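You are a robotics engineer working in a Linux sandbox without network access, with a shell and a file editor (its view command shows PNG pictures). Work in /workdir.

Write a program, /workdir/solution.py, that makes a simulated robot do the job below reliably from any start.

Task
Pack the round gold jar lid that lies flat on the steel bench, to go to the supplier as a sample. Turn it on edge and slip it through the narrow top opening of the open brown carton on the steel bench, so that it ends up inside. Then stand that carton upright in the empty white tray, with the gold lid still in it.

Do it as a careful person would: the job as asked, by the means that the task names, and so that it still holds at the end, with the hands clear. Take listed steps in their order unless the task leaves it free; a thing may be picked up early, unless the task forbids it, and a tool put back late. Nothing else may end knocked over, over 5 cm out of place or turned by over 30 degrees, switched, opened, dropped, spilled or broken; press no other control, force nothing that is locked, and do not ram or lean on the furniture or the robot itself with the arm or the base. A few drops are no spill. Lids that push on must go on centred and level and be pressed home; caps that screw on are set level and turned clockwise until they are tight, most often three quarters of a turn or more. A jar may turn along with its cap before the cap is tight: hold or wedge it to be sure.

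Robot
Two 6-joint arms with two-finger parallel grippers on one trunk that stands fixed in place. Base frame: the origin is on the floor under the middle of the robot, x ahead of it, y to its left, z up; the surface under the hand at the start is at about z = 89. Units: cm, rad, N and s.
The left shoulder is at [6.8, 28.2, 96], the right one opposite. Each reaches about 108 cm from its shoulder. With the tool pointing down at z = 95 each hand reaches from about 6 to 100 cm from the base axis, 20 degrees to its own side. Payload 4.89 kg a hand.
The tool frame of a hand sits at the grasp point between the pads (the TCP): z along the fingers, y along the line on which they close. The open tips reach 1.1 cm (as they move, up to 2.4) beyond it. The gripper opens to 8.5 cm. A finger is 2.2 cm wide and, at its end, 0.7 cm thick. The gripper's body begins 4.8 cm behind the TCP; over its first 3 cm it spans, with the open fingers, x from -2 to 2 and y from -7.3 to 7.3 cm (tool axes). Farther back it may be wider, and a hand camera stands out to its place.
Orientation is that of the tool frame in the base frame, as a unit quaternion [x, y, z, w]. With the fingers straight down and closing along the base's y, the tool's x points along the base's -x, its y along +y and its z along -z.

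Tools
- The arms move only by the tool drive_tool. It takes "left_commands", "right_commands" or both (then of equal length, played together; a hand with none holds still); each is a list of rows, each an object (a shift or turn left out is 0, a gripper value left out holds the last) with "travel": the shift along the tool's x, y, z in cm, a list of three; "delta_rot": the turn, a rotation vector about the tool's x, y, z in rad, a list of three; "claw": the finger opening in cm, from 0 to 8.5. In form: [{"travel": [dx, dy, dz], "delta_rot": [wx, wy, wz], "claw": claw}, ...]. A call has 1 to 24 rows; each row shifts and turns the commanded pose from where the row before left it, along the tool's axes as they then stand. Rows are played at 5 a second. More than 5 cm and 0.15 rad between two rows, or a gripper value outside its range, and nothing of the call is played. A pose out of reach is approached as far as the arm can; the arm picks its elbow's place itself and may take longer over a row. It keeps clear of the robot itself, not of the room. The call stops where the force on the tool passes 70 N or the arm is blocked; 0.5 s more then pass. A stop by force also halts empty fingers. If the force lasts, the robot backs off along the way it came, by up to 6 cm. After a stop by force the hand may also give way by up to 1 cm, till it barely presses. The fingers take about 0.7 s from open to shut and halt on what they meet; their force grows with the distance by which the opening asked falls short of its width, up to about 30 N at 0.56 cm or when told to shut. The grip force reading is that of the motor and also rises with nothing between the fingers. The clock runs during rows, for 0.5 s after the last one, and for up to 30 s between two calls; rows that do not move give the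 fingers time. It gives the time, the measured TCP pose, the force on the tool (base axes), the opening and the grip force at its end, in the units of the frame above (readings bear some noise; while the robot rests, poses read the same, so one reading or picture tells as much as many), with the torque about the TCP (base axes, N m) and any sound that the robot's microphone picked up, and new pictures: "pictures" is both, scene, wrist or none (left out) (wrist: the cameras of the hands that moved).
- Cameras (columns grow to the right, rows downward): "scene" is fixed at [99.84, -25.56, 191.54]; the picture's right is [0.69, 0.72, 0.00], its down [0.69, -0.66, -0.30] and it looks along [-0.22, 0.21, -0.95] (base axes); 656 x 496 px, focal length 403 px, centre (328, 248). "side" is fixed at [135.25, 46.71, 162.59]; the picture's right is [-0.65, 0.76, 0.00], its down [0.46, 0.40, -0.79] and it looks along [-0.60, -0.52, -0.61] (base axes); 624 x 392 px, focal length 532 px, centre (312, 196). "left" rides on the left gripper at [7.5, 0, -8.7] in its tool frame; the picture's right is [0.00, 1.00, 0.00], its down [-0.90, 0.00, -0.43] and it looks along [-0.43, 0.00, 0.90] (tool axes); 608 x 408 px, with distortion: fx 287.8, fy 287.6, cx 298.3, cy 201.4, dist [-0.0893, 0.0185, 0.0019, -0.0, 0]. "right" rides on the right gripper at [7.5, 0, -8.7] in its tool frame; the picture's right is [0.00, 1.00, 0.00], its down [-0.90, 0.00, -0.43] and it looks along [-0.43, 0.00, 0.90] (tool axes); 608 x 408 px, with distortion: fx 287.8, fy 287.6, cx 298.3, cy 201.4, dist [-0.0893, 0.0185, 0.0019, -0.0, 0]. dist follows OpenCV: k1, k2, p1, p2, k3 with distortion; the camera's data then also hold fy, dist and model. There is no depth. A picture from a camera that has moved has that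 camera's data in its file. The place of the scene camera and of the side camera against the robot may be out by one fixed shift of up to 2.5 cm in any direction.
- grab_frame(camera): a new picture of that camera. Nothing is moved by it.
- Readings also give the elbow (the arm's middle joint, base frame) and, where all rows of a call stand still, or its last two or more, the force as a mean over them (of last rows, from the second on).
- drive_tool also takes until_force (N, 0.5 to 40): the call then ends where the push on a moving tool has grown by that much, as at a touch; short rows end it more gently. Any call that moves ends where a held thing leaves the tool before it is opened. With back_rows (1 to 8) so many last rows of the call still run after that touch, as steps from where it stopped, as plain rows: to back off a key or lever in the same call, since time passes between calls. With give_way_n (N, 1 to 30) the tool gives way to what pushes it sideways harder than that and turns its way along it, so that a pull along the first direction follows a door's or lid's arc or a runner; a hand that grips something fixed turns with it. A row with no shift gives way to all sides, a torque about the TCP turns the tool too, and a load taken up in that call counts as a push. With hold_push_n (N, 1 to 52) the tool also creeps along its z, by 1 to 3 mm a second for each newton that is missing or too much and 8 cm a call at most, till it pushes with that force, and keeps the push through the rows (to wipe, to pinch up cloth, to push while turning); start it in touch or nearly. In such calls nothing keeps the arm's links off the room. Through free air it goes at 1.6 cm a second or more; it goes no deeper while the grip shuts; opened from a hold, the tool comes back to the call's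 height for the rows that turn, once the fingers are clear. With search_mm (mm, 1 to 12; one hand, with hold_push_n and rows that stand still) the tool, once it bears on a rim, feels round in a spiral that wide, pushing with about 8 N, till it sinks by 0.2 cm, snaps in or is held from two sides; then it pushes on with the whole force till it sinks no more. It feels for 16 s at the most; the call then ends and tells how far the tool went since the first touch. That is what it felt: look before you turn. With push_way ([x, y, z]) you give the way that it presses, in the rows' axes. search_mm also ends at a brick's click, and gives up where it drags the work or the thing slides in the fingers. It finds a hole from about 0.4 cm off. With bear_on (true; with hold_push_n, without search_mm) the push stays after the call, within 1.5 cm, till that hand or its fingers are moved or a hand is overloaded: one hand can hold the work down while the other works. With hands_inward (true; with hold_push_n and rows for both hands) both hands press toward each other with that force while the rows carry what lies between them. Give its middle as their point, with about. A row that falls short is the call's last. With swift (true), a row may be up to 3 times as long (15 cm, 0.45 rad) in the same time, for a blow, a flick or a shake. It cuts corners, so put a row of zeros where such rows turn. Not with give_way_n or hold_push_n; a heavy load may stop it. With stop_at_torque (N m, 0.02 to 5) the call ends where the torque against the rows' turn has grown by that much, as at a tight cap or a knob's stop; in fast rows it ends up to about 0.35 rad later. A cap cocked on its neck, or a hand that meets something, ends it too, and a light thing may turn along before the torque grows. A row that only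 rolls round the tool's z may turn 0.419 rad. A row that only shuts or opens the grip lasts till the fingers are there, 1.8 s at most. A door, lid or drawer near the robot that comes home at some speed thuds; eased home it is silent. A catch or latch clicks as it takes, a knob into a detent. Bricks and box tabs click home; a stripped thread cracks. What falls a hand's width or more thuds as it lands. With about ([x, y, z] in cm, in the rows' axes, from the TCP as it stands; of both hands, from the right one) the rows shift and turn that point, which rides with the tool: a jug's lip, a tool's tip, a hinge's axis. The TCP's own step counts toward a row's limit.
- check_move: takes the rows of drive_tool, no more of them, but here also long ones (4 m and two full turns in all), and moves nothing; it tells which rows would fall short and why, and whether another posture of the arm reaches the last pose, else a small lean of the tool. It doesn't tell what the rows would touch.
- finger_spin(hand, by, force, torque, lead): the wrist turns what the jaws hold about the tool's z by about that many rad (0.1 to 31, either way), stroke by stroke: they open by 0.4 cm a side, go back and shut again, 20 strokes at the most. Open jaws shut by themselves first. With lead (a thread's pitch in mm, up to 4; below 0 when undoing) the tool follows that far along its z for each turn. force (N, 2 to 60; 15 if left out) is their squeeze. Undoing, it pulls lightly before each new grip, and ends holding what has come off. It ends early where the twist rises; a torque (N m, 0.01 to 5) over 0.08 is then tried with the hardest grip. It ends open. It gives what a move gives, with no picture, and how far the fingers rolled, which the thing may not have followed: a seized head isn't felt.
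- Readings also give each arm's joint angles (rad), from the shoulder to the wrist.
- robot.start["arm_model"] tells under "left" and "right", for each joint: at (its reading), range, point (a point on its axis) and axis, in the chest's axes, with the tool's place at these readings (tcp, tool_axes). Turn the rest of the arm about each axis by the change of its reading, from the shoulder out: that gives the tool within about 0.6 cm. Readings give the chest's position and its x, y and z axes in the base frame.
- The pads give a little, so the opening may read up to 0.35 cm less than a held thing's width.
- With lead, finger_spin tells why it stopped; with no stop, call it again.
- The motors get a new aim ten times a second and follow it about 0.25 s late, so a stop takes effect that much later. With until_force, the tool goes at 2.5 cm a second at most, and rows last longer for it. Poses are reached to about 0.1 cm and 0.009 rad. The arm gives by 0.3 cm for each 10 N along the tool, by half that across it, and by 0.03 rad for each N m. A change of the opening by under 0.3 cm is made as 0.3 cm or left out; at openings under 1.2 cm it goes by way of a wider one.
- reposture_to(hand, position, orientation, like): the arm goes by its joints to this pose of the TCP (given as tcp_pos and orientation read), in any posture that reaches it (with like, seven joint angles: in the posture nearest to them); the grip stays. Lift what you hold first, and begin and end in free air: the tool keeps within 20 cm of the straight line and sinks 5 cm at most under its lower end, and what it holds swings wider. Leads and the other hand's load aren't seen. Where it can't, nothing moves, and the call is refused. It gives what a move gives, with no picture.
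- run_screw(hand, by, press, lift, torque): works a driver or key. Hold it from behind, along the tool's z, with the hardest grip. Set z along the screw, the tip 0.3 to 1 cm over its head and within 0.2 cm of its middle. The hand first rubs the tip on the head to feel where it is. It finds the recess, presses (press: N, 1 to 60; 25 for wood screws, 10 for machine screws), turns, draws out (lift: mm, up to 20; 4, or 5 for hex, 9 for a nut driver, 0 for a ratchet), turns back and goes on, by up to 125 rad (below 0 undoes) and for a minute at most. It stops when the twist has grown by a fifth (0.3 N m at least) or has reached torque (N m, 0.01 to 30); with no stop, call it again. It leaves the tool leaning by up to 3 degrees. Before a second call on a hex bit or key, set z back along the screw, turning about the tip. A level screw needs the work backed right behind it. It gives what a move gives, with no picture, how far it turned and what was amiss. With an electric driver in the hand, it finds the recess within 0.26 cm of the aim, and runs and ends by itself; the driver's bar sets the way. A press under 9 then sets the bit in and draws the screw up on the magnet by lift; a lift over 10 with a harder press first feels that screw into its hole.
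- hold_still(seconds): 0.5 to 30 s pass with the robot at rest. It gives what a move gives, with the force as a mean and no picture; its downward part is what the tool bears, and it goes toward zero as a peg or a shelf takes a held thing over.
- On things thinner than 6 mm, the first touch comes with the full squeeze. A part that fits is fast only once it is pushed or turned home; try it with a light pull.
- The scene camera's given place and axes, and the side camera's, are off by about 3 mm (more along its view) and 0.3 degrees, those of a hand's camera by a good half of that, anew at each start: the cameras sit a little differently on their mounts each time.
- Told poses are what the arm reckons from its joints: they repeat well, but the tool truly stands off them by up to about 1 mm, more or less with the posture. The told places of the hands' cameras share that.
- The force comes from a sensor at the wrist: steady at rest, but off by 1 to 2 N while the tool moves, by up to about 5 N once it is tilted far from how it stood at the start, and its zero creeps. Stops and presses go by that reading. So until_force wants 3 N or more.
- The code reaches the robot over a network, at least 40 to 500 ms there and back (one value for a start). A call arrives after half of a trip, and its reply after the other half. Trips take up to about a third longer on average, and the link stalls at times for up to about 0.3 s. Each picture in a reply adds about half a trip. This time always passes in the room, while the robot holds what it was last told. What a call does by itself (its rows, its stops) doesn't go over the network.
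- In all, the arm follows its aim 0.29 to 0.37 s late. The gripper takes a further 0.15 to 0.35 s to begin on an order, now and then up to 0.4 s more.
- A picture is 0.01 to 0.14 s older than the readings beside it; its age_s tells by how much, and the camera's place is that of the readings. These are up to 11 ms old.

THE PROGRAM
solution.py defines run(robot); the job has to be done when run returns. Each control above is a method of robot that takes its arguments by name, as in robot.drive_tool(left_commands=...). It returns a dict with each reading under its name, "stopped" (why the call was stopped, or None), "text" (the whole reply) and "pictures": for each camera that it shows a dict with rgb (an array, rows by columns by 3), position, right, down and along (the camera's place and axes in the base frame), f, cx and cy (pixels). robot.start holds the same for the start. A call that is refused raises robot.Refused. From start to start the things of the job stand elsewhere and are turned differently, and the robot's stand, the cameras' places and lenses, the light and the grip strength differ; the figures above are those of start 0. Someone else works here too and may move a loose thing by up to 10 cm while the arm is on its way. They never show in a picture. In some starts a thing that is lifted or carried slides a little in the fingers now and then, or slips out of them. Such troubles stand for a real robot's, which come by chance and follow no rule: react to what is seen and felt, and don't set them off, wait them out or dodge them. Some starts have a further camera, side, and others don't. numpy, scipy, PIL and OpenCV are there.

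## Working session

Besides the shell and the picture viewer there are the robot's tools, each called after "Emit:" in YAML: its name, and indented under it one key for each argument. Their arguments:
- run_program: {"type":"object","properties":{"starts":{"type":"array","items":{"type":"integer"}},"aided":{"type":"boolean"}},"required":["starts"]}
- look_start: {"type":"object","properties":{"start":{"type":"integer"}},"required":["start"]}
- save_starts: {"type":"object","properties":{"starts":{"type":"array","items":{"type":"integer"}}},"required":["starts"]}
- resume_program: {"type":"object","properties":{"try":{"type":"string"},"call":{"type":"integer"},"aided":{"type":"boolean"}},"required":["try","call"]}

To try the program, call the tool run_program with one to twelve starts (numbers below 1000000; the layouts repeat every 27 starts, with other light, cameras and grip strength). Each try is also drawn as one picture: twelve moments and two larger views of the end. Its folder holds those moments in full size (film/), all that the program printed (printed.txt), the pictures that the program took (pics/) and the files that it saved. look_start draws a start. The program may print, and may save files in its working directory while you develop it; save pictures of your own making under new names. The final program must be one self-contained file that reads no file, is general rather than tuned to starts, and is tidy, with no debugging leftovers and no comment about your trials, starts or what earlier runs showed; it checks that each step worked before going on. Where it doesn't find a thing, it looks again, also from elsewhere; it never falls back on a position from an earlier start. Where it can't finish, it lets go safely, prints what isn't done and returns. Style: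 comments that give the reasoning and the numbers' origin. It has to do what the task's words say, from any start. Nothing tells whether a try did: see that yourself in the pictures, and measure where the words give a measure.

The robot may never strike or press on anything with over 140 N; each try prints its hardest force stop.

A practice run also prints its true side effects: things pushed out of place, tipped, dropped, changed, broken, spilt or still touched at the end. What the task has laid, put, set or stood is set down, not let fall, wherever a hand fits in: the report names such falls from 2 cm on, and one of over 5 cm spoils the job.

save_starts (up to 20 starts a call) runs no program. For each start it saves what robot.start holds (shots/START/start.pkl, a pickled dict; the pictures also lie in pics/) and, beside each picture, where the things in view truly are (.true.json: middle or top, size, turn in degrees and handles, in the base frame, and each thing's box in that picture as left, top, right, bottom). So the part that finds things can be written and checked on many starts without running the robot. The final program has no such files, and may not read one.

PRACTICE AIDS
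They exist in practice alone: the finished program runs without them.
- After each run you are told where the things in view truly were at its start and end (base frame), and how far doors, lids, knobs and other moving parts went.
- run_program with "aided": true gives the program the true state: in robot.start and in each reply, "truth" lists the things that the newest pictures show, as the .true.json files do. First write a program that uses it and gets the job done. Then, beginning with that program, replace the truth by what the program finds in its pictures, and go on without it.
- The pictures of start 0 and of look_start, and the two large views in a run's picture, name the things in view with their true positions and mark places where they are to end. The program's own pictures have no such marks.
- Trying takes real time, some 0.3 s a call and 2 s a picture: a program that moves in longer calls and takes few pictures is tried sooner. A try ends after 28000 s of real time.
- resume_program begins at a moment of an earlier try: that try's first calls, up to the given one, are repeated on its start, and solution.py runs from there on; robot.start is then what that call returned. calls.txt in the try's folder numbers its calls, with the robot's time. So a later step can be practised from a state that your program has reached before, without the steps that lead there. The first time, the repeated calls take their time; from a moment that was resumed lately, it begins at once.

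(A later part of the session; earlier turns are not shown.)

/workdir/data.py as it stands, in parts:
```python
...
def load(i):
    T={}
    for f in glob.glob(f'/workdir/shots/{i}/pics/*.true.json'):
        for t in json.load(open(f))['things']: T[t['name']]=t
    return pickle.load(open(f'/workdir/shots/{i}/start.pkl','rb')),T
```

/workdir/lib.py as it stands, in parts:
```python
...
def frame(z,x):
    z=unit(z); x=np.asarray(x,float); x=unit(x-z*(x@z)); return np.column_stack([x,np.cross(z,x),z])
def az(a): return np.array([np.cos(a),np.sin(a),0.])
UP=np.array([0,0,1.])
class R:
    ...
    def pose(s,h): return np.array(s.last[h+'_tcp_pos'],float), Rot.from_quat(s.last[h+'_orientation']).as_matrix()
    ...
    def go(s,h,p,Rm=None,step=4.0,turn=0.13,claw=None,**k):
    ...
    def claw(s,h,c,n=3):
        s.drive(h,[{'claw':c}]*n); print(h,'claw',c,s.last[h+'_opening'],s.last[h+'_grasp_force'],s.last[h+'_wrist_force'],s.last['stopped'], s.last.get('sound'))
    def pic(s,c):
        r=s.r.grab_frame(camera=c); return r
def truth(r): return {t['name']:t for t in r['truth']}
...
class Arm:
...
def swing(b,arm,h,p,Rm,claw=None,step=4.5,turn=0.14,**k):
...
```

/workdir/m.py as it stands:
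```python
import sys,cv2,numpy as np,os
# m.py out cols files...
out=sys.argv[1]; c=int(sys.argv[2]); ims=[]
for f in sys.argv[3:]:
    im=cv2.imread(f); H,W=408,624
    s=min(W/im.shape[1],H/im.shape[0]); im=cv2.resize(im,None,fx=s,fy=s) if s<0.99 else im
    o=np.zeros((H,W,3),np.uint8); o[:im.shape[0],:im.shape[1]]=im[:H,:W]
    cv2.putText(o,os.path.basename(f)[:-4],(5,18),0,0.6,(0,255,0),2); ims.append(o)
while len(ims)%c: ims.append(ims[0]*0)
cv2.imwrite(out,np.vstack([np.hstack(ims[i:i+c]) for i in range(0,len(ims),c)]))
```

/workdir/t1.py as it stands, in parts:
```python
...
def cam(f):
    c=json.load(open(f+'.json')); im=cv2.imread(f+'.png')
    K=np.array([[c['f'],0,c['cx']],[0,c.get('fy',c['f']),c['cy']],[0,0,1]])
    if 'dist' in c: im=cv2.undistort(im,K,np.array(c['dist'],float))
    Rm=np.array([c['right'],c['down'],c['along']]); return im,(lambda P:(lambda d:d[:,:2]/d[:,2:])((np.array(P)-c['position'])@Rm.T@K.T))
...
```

View /workdir/v/a.png

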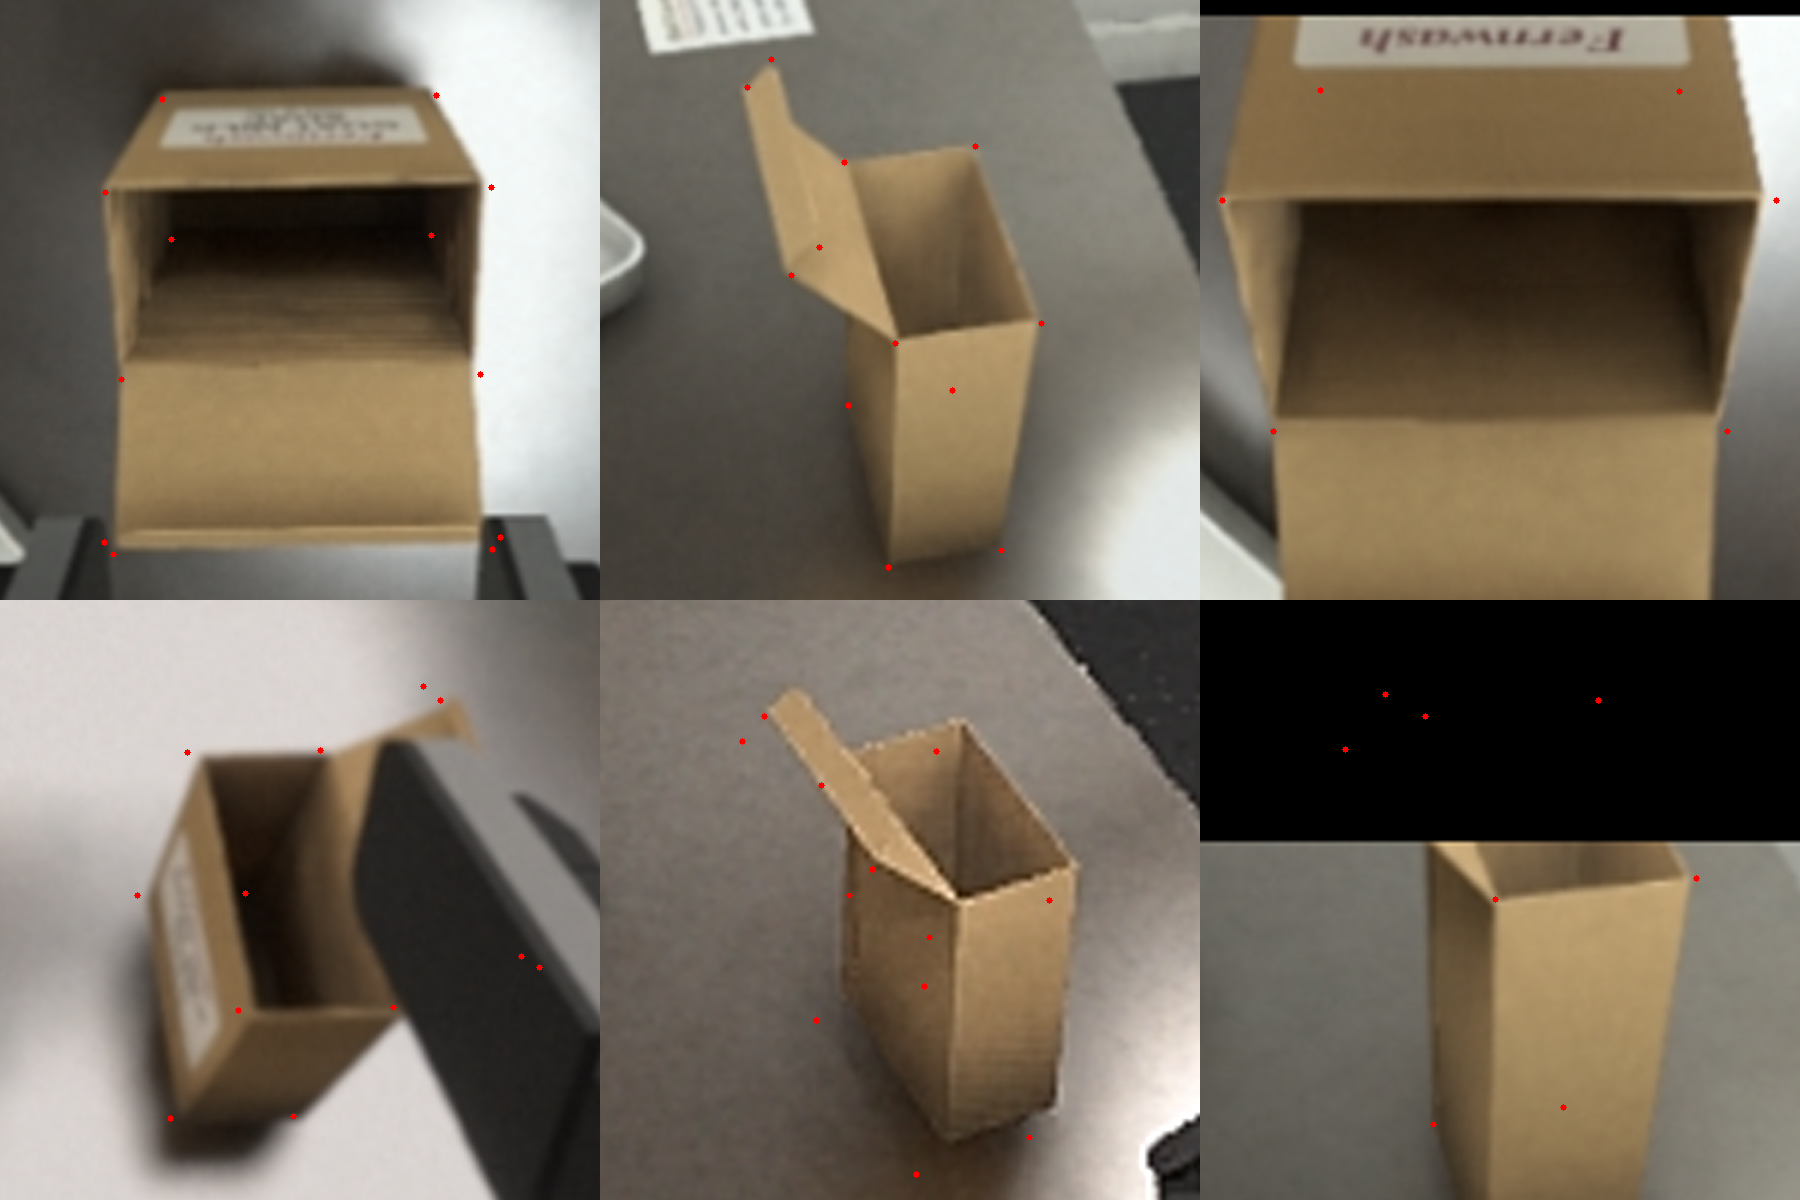

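```bash
cd /workdir; cat > exp3.py <<'E'
def run(robot):
    b=R(robot); T=truth(robot.start); L=Arm(robot.start,'left'); Rr=Arm(robot.start,'right')
    import builtins,io,contextlib
    with open('log.txt','w') as f, contextlib.redirect_stdout(f):
        lid=np.array(T['lid']['centre']); box=np.array(T['soap box']['centre'])
        back=az(np.radians(T['soap box']['yaw'])+np.pi/2)
        D=frame(-UP,[-1,0,0])
        b.go('right',[45,-40,118],D)
        el=np.radians(30); fw=az(np.radians(-80))
        Rp=frame(fw*np.cos(el)-UP*np.sin(el),UP)
        swing(b,L,'left',lid+[0,0,10],Rp,claw=7.0); b.pic('left')
        corner=np.array([-1.1,0,2.13])
        g=np.r_[lid[:2],89.15]+0.2*fw-Rp@corner
        b.go('left',g+[0,0,0.6],Rp,step=2); b.pic('left')
        b.go('left',g+[0,0,-1],Rp,step=0.2,until_force=5); p=b.pose('left')[0]; print('touch',p-g)
        b.go('left',g,Rp)
        b.claw('left',0); print(truth(b.pic('left'))['lid'])
        b.go('left',lid+[0,0,18],Rp); t=truth(b.pic('left'))['lid']; p,Q=b.pose('left'); off=Q.T@(np.array(t['centre'])-p); print(t,off)
        tl=np.radians(20)
        Ri=frame(-UP*np.cos(tl)-back*np.sin(tl),back)
        top=box+[0,0,5]-0.15*back
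        swing(b,L,'left',top+[0,0,12]-Ri@off,Ri); b.pic('left')
        b.go('left',top+[0,0,6]-Ri@off,Ri); b.pic('left')
        b.go('left',top+[0,0,1.15]-Ri@off,Ri,step=0.5,until_force=4); b.pic('left'); print(truth(b.pic('side')))
        b.claw('left',5.1,n=4); print(b.last.get('heard')); b.claw('left',3.5); b.pic('left')
        b.go('left',top+[0,0,12]-Ri@off,Ri); print(truth(b.pic('left')))
        Rl=frame(-UP*np.cos(.2)+back*np.sin(.2),back)
        for h in (24,16):
            b.go('left',top+[0,0,h]-Rl@[7.5,0,-8.7],Rl,claw=8.5); print(truth(b.pic('left')).get('lid'))
        swing(b,L,'left',[55,15,112],D,claw=4.7)
        swing(b,Rr,'right',[52,-18,118],frame([0,1,0],UP)); b.pic('right')
        swing(b,L,'left',[55,15,112],frame(-UP,[0,1,0])); b.pic('right')
E
cat lib.py exp3.py > solution.py
```

```text
(no output)
```

Emit:
run_program:
  starts: [4]
  aided: true

```text
start 4: the program ran to its end; ended at 56 s after 32 calls; force stops 0; side effects: none; picture: runs/007_start4/film.png
truly, at the start (base frame, cm): lid middle [73.3, 15.0, 89.7], turned -90.0 degrees; box top [77.4, -7.8, 89.4], turned 41.0 degrees; soap box middle [77.4, -7.8, 94.0], turned 41.0 degrees; white drying tray top [91.0, -35.8, 89.4], turned 5.0 degrees; batch card middle [64.0, -41.0, 89.0], turned -87.0 degrees; soap box flap middle [75.1, -5.2, 100.7], turned to 135.0 degrees (shut 0.0, open 135.0); drying tray middle [91.0, -35.8, 90.1], turned 5.0 degrees
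truly, at the end (base frame, cm): lid middle [76.8, -7.0, 91.8], turned 41.0 degrees; box top [77.2, -7.6, 89.4], turned 42.0 degrees; soap box middle [77.2, -7.6, 94.0], turned 42.0 degrees; white drying tray top [91.0, -35.8, 89.4], turned 5.0 degrees; soap box flap middle [74.9, -5.0, 100.7], turned to 135.0 degrees (shut 0.0, open 135.0); batch card middle [64.0, -41.0, 89.0], turned -87.0 degrees
truly, parts that move: soap box flap turns from 0 (shut) to 135 (open) degrees: 135 at the start, 135 to 135 on the way, 135 at the end; soap cutter handle turns from 0 (shut) to 74 (open) degrees: 74 at the start, 74 to 74 on the way, 74 at the end
```

```bash
cd /workdir; grep -v swing runs/007_start4/log.txt | sed 's/ q \[.*\]//' | cut -c1-330; P=runs/007_start4/pics; python3 m.py v/a.png 3 $(ls $P/*.png | tail -n 12 | grep -v xx)
```

```text
right go [ 45 -40 118] err [-0.08  0.   -0.06] 0.0028 F [-0.1, -0.2, -0.2] open 8.51 0.1 None t 1.7
 min z 99.7
left go [73.11 16.08 91.77] err [0.11 0.09 0.08] 0.0062 F [-1.0, 1.1, 2.3] open 7.03 0.1 None t 8.3
left go [73.11 16.08 90.17] err [ 0.04 -0.02  0.68] 0.004 F [0.1, 0.7, 2.9] open 7.03 0.0 stopped in row 8 (left hand): the force on the tool changed by as much as was asked; the commanded pose now lies on the row's line, as far along as the tool got t 11.7
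touch [ 0.04008122 -0.01800416 -0.31762794]
left go [73.11 16.08 91.17] err [ 0.05  0.07 -0.03] 0.0041 F [-0.3, 1.5, 1.3] open 7.03 0.1 None t 13.0
left claw 0 4.73 44.9 [-0.9, 0.8, 0.9] None None
{'name': 'lid', 'centre': [73.3, 14.9, 89.8], 'size': [4.7, 4.7, 1.5], 'yaw': -90.0, 'tilt': 0, 'foot_top_z': [89.0, 90.5]}
left go [ 73.3  15.  107.7] err [ 0.08  0.01 -0.01] 0.0064 F [-0.8, 1.2, 1.9] open 4.73 44.2 None t 18.1
{'name': 'lid', 'centre': [73.6, 13.8, 106.3], 'size': [4.7, 4.7, 1.5], 'yaw': -91.0, 'tilt': 0, 'foot_top_z': [105.5, 107.0]} [-0.58770137 -0.01717978  1.76037268]
 min z 107.44775890512236
left go [ 76.75  -7.03 106.45] err [ 0.03 -0.02 -0.01] 0.0042 F [-0.9, 0.5, 0.5] open 4.73 44.1 None t 26.0
left go [ 76.75  -7.03 101.6 ] err [ 0.01 -0.01  0.01] 0.0031 F [-0.2, 0.8, -0.3] open 4.73 44.3 None t 29.7
{'lid': {'name': 'lid', 'centre': [77.5, -7.8, 100.1], 'size': [4.7, 4.7, 1.5], 'yaw': 85.0, 'tilt': 80, 'foot_top_z': [97.2, 102.9]}, 'box': {'name': 'box', 'top': [77.4, -7.8, 89.4], 'size': [6.8, 3.3], 'yaw': 41.0}, 'soap box': {'name': 'soap box', 'centre': [77.4, -7.8, 94.0], 'size': [7.4, 3.9, 10.0], 'yaw': 41.0, 'tilt': 0
left claw 5.1 5.12 0.0 [-0.1, 0.7, 0.1] None None
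thud
left claw 3.5 3.53 0.1 [-0.6, 0.8, 0.1] None None
left go [ 76.75  -7.03 112.45] err [-0.01  0.05 -0.01] 0.0044 F [-0.5, 0.5, -0.2] open 3.53 0.0 None t 37.5
{'lid': {'name': 'lid', 'centre': [76.8, -7.0, 91.8], 'size': [4.7, 4.7, 1.5], 'yaw': 41.0, 'tilt': 90, 'foot_top_z': [89.4, 94.1]}, 'box': {'name': 'box', 'top': [77.2, -7.6, 89.4], 'size': [6.8, 3.3], 'yaw': 42.0}, 'soap box': {'name': 'soap box', 'centre': [77.2, -7.6, 94.0], 'size': [7.4, 3.9, 10.0], 'yaw': 42.0, 'tilt': 0, 
left go [ 81.19 -12.16 112.98] err [-3.27  3.85 -0.4 ] 0.4062 F [-0.5, 0.8, -0.1] open 8.48 0.2 None t 40.4
{'name': 'lid', 'centre': [76.8, -7.0, 91.8], 'size': [4.7, 4.7, 1.5], 'yaw': 41.0, 'tilt': 90, 'foot_top_z': [89.4, 94.1]}
left go [ 81.19 -12.16 104.98] err [-3.27  3.86  7.39] 0.4042 F [-1.0, 0.7, -0.6] open 8.48 0.1 None t 42.3
{'name': 'lid', 'centre': [76.8, -7.0, 91.8], 'size': [4.7, 4.7, 1.5], 'yaw': 41.0, 'tilt': 90, 'foot_top_z': [89.4, 94.1]}
 min z 112.0
 min z 114.16218511488955
 min z 112.0
```

View /workdir/v/a.png

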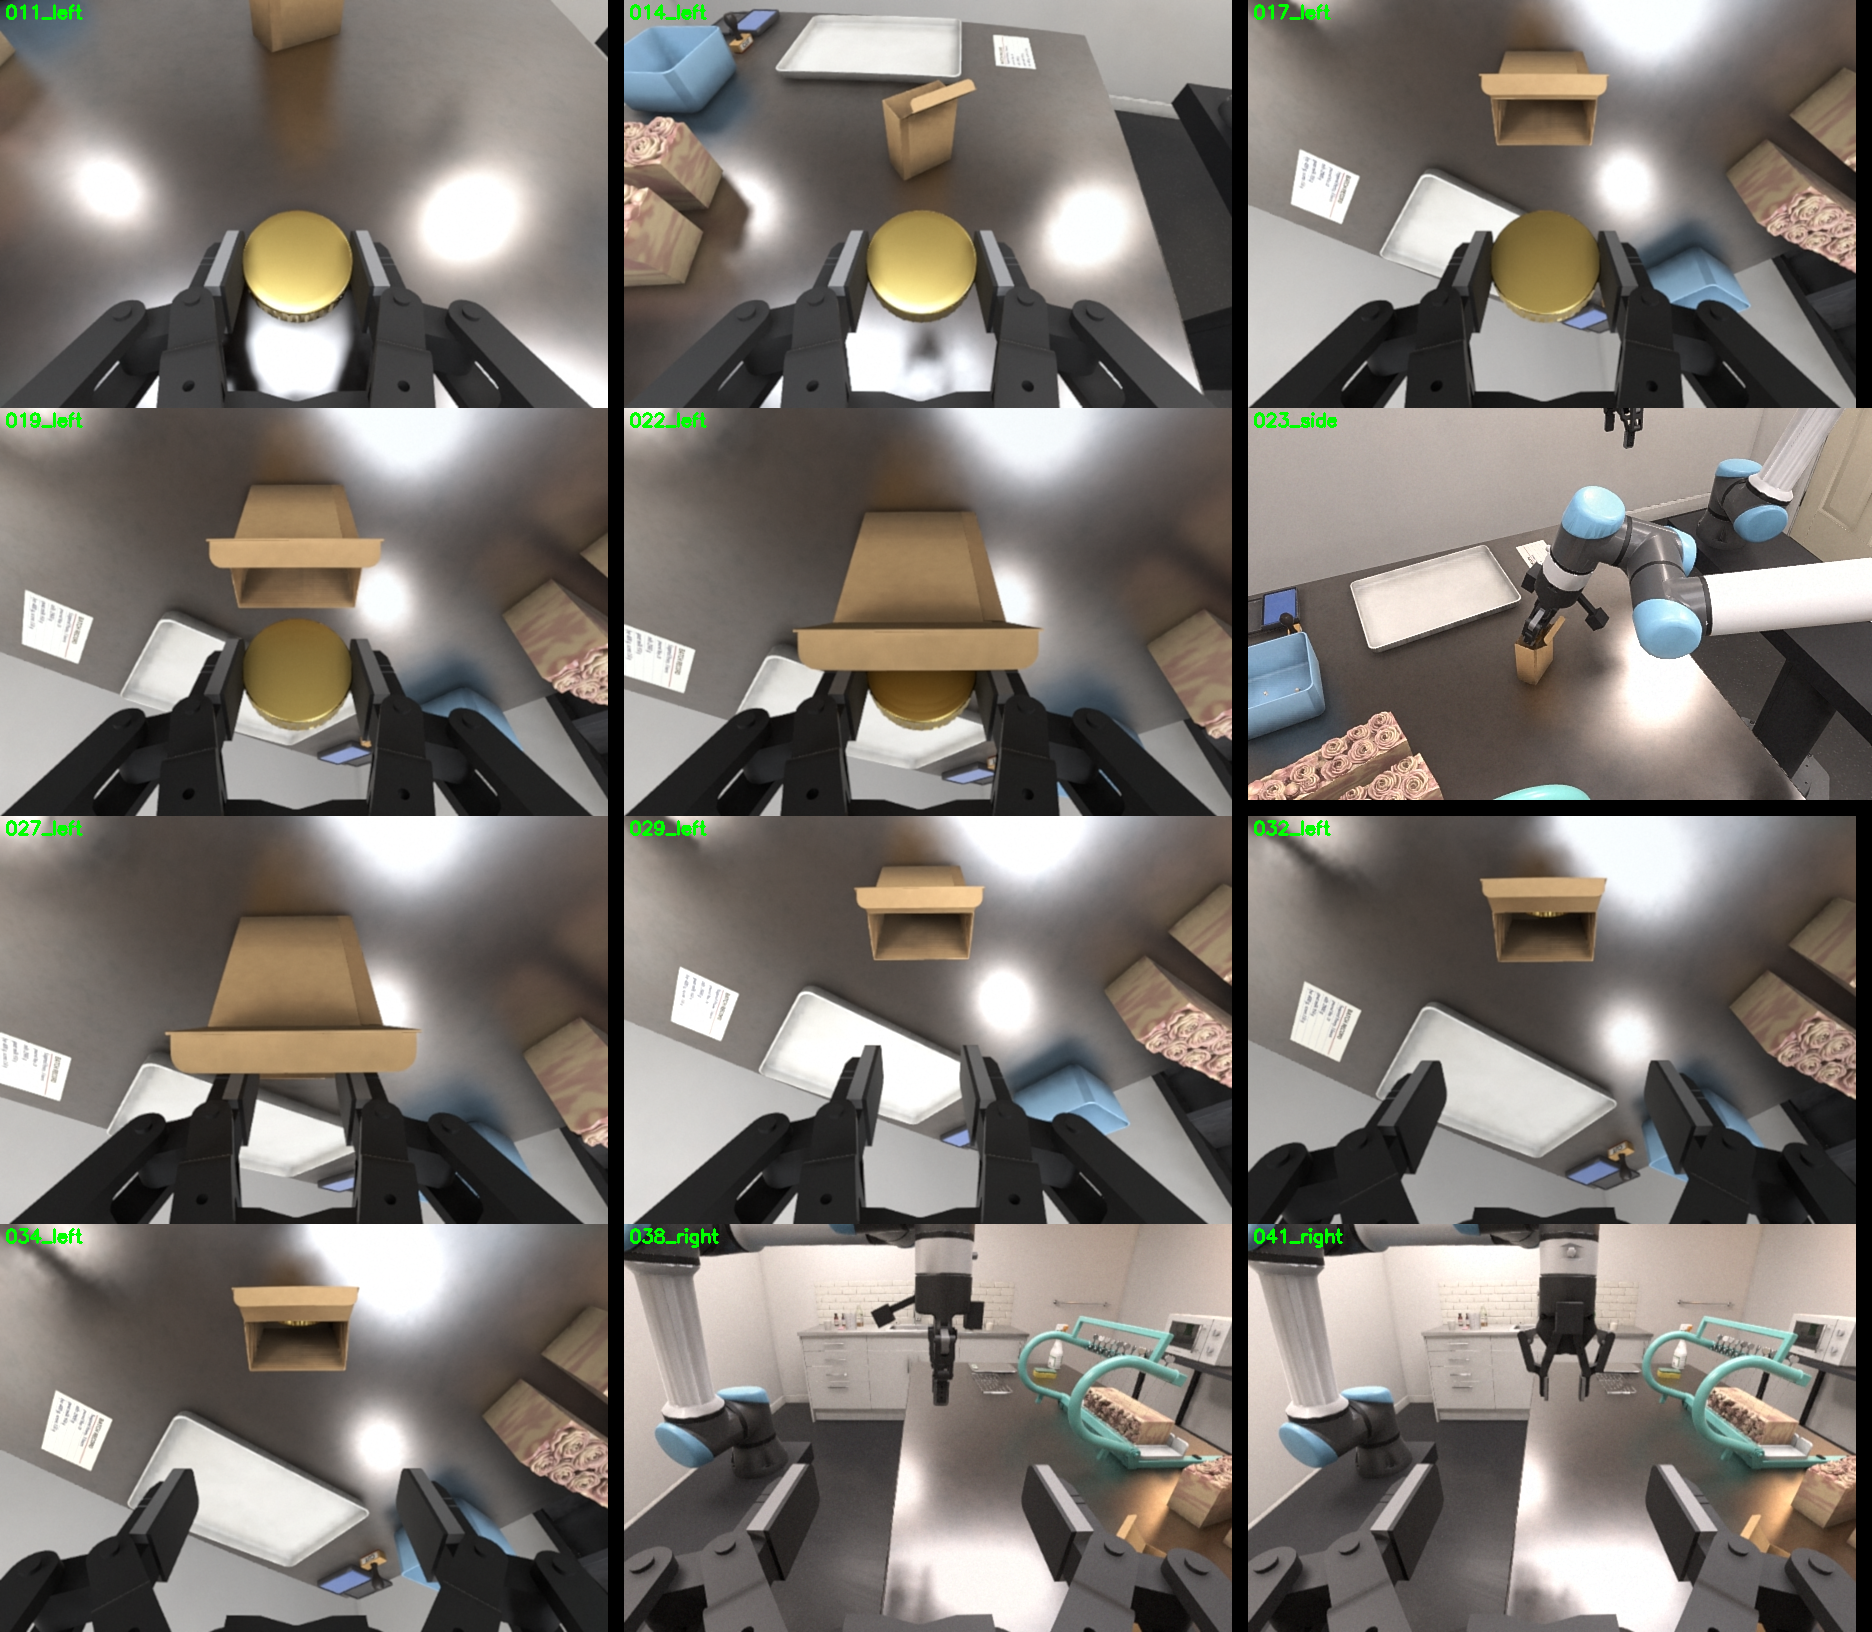

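```bash
cd /workdir; cat > t2.py <<'E'
exec(open('t1.py').read().split('yaw=')[0])
out=[]
for f in('038','041'):
    im,pr=cam('runs/007_start4/pics/'+f+'_right')
    S=22; X,Z=np.meshgrid(55-12+np.arange(24*S)/S,112+26-np.arange(30*S)/S)
    uv=pr(np.stack([X,X*0+15,Z],-1).reshape(-1,3)).reshape(*X.shape,2).astype(np.float32)
    z=cv2.remap(im,uv,None,cv2.INTER_CUBIC); z=(255*(z/255.)**.7).astype(np.uint8)
    for k in range(-10,12,2): cv2.line(z,((k+12)*S,0),((k+12)*S,2000),(0,200,0) if k else (0,0,255),1)
    for k in range(-2,26,2): cv2.line(z,(0,(26-k)*S),(2000,(26-k)*S),(0,200,0) if k else (0,0,255),1); cv2.putText(z,str(k),(0,(26-k)*S),0,.5,(0,0,255))
    out.append(z)
cv2.imwrite('v/a.png',np.hstack(out))
E
python3 t2.py
```

```text
(no output)
```

View /workdir/v/a.png

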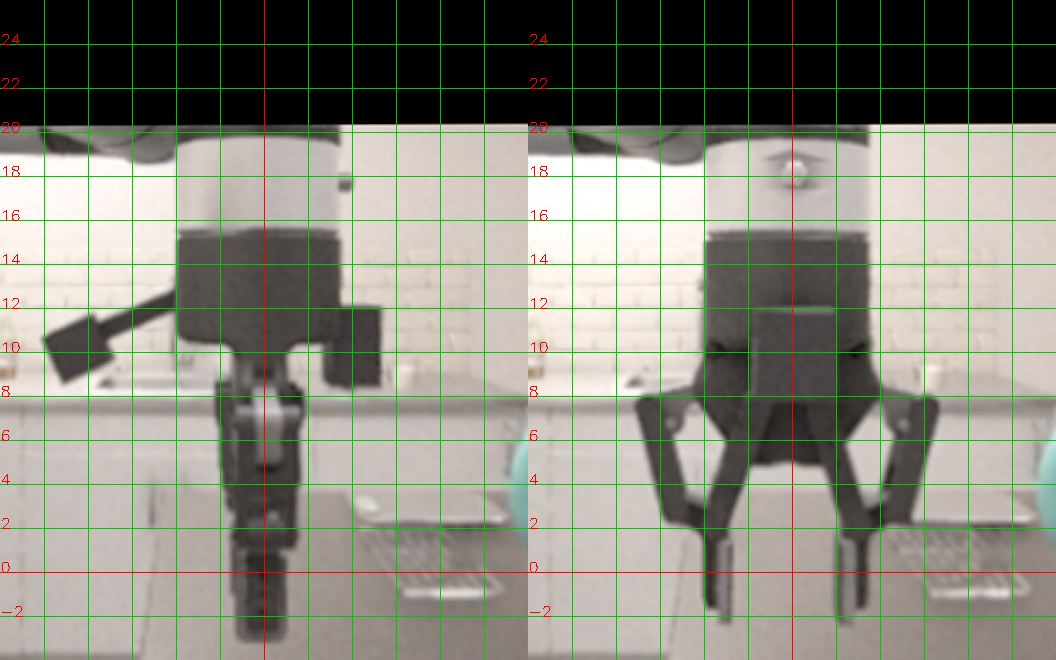

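```bash
cd /workdir; cat > t3.py <<'E'
from lib import *; from data import load
def wb(rgb):
    f=cv2.GaussianBlur(rgb.astype(np.float32),(0,0),0.7); s=f[::3,::3].reshape(-1,3); hi,lo=s.max(1),s.min(1)
    g=s[(hi>90)&(hi<240)&(lo>0.75*hi)]; k=np.median(g/g.mean(1,keepdims=True),0); return f/k,k
def pr(p,P):
    d=np.array(P)-p['position']; z=d@p['along']; return np.c_[d@p['right']/z*p['f']+p['cx'],d@p['down']/z*p['f']+p['cy']]
tiles=[]
for i in range(40):
    s,T=load(i); p=s['pictures']['scene']; f,k=wb(p['rgb']); hsv=cv2.cvtColor((f/255).astype(np.float32),cv2.COLOR_RGB2HSV)
    out=[]; row=[]
    for n in('lid','soap box'):
        t=[t for t in json.load(open(f'shots/{i}/pics/000_scene.true.json'))['things'] if t['name']==n] if (json:=__import__('json')) else 0
        if not t or 'box' not in t[0]: out.append('none'); row.append(np.zeros((150,150,3),np.uint8)); continue
        l,tp,r,b=t[0]['box']; c=hsv[tp:b,l:r].reshape(-1,3); m=c[c[:,1]>np.percentile(c[:,1],55)]
        out.append((np.percentile(m[:,0],[10,50,90]).round().astype(int).tolist(),np.percentile(m[:,1],[10,90]).round(2).tolist(),round(float(np.median(m[:,2])),2)))
        if n=='lid':
            u=pr(p,[T['lid']['centre']])[0]; out.append((np.round((np.array([l+r,tp+b])/2-u)*100/p['f'],1).tolist()))
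        cx,cy=(l+r)/2,(tp+b)/2; S=150/(1.5*max(r-l,b-tp))
        row.append(cv2.warpAffine(p['rgb'][:,:,::-1],np.array([[S,0,75-S*cx],[0,S,75-S*cy]]),(150,150),flags=cv2.INTER_CUBIC))
    tiles.append(np.hstack(row))
    if i%3==0 or i in(1,8,14,17): print(i,[round(float(x),2) for x in k],*[o if not isinstance(o,tuple) else (o[0],[round(x,2) for x in o[1]],o[2]) for o in out])
cv2.imwrite('v/a.png',np.vstack([np.hstack(tiles[i:i+5]) for i in range(0,40,5)]))
E
python3 t3.py
```

```text
0 [1.04, 0.99, 0.96] ([34, 54, 62], [0.33, 0.44], 0.89) [0.7, -1.5] ([29, 33, 35], [0.41, 0.54], 0.29)
1 [0.99, 0.99, 1.02] ([45, 59, 67], [0.11, 0.22], 0.94) [-0.3, -0.4] ([29, 33, 35], [0.38, 0.46], 0.52)
3 [1.02, 0.98, 0.99] ([53, 56, 59], [0.35, 0.4], 0.98) [0.3, -0.8] ([29, 31, 34], [0.41, 0.55], 0.21)
6 [1.06, 1.0, 0.94] ([54, 65, 67], [0.26, 0.31], 0.97) [0.5, -0.0] ([30, 32, 33], [0.4, 0.47], 0.21)
8 [1.01, 1.0, 0.99] ([53, 72, 75], [0.18, 0.31], 0.9) [-0.4, -0.9] ([30, 33, 34], [0.42, 0.58], 0.27)
9 [1.01, 0.99, 1.0] ([50, 52, 54], [0.38, 0.42], 0.94) [-0.1, -0.4] ([29, 32, 36], [0.4, 0.52], 0.2)
12 [1.02, 1.0, 0.99] ([49, 51, 52], [0.4, 0.44], 0.78) [0.7, -0.8] ([28, 32, 35], [0.45, 0.57], 0.16)
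14 [1.01, 1.0, 0.99] ([54, 61, 66], [0.13, 0.2], 0.97) [0.4, -0.0] ([29, 32, 34], [0.42, 0.48], 0.21)
15 [1.03, 1.01, 0.97] ([51, 60, 62], [0.32, 0.36], 0.97) [-0.1, -1.0] ([28, 32, 34], [0.42, 0.53], 0.23)
17 [1.02, 1.01, 0.98] ([44, 67, 224], [0.04, 0.24], 0.97) [0.6, -0.3] ([29, 31, 34], [0.42, 0.58], 0.25)
18 [1.01, 0.99, 1.0] ([63, 71, 75], [0.09, 0.17], 1.01) [0.6, -0.1] ([30, 33, 35], [0.4, 0.49], 0.35)
21 [1.01, 0.99, 1.0] ([49, 53, 59], [0.35, 0.42], 0.98) [-0.7, -0.3] ([30, 32, 35], [0.4, 0.52], 0.25)
24 [1.05, 1.0, 0.95] ([69, 70, 71], [0.26, 0.31], 1.0) [-0.8, 0.3] ([30, 31, 34], [0.4, 0.55], 0.26)
27 [1.02, 1.0, 0.98] ([47, 49, 50], [0.44, 0.46], 0.86) [-0.0, 0.3] ([29, 32, 34], [0.42, 0.55], 0.18)
30 [1.02, 1.0, 0.98] ([54, 57, 60], [0.3, 0.35], 0.95) [1.0, 0.2] ([29, 32, 35], [0.4, 0.54], 0.2)
33 [1.01, 1.01, 0.98] ([53, 57, 59], [0.29, 0.34], 0.97) [0.2, 0.3] ([27, 32, 34], [0.4, 0.51], 0.31)
36 [1.04, 1.0, 0.96] ([49, 49, 50], [0.44, 0.46], 0.87) [0.2, 0.1] ([31, 33, 35], [0.42, 0.53], 0.28)
39 [1.06, 0.99, 0.94] ([47, 50, 53], [0.4, 0.45], 0.91) [-0.1, -0.7] ([31, 33, 34], [0.41, 0.5], 0.34)
```

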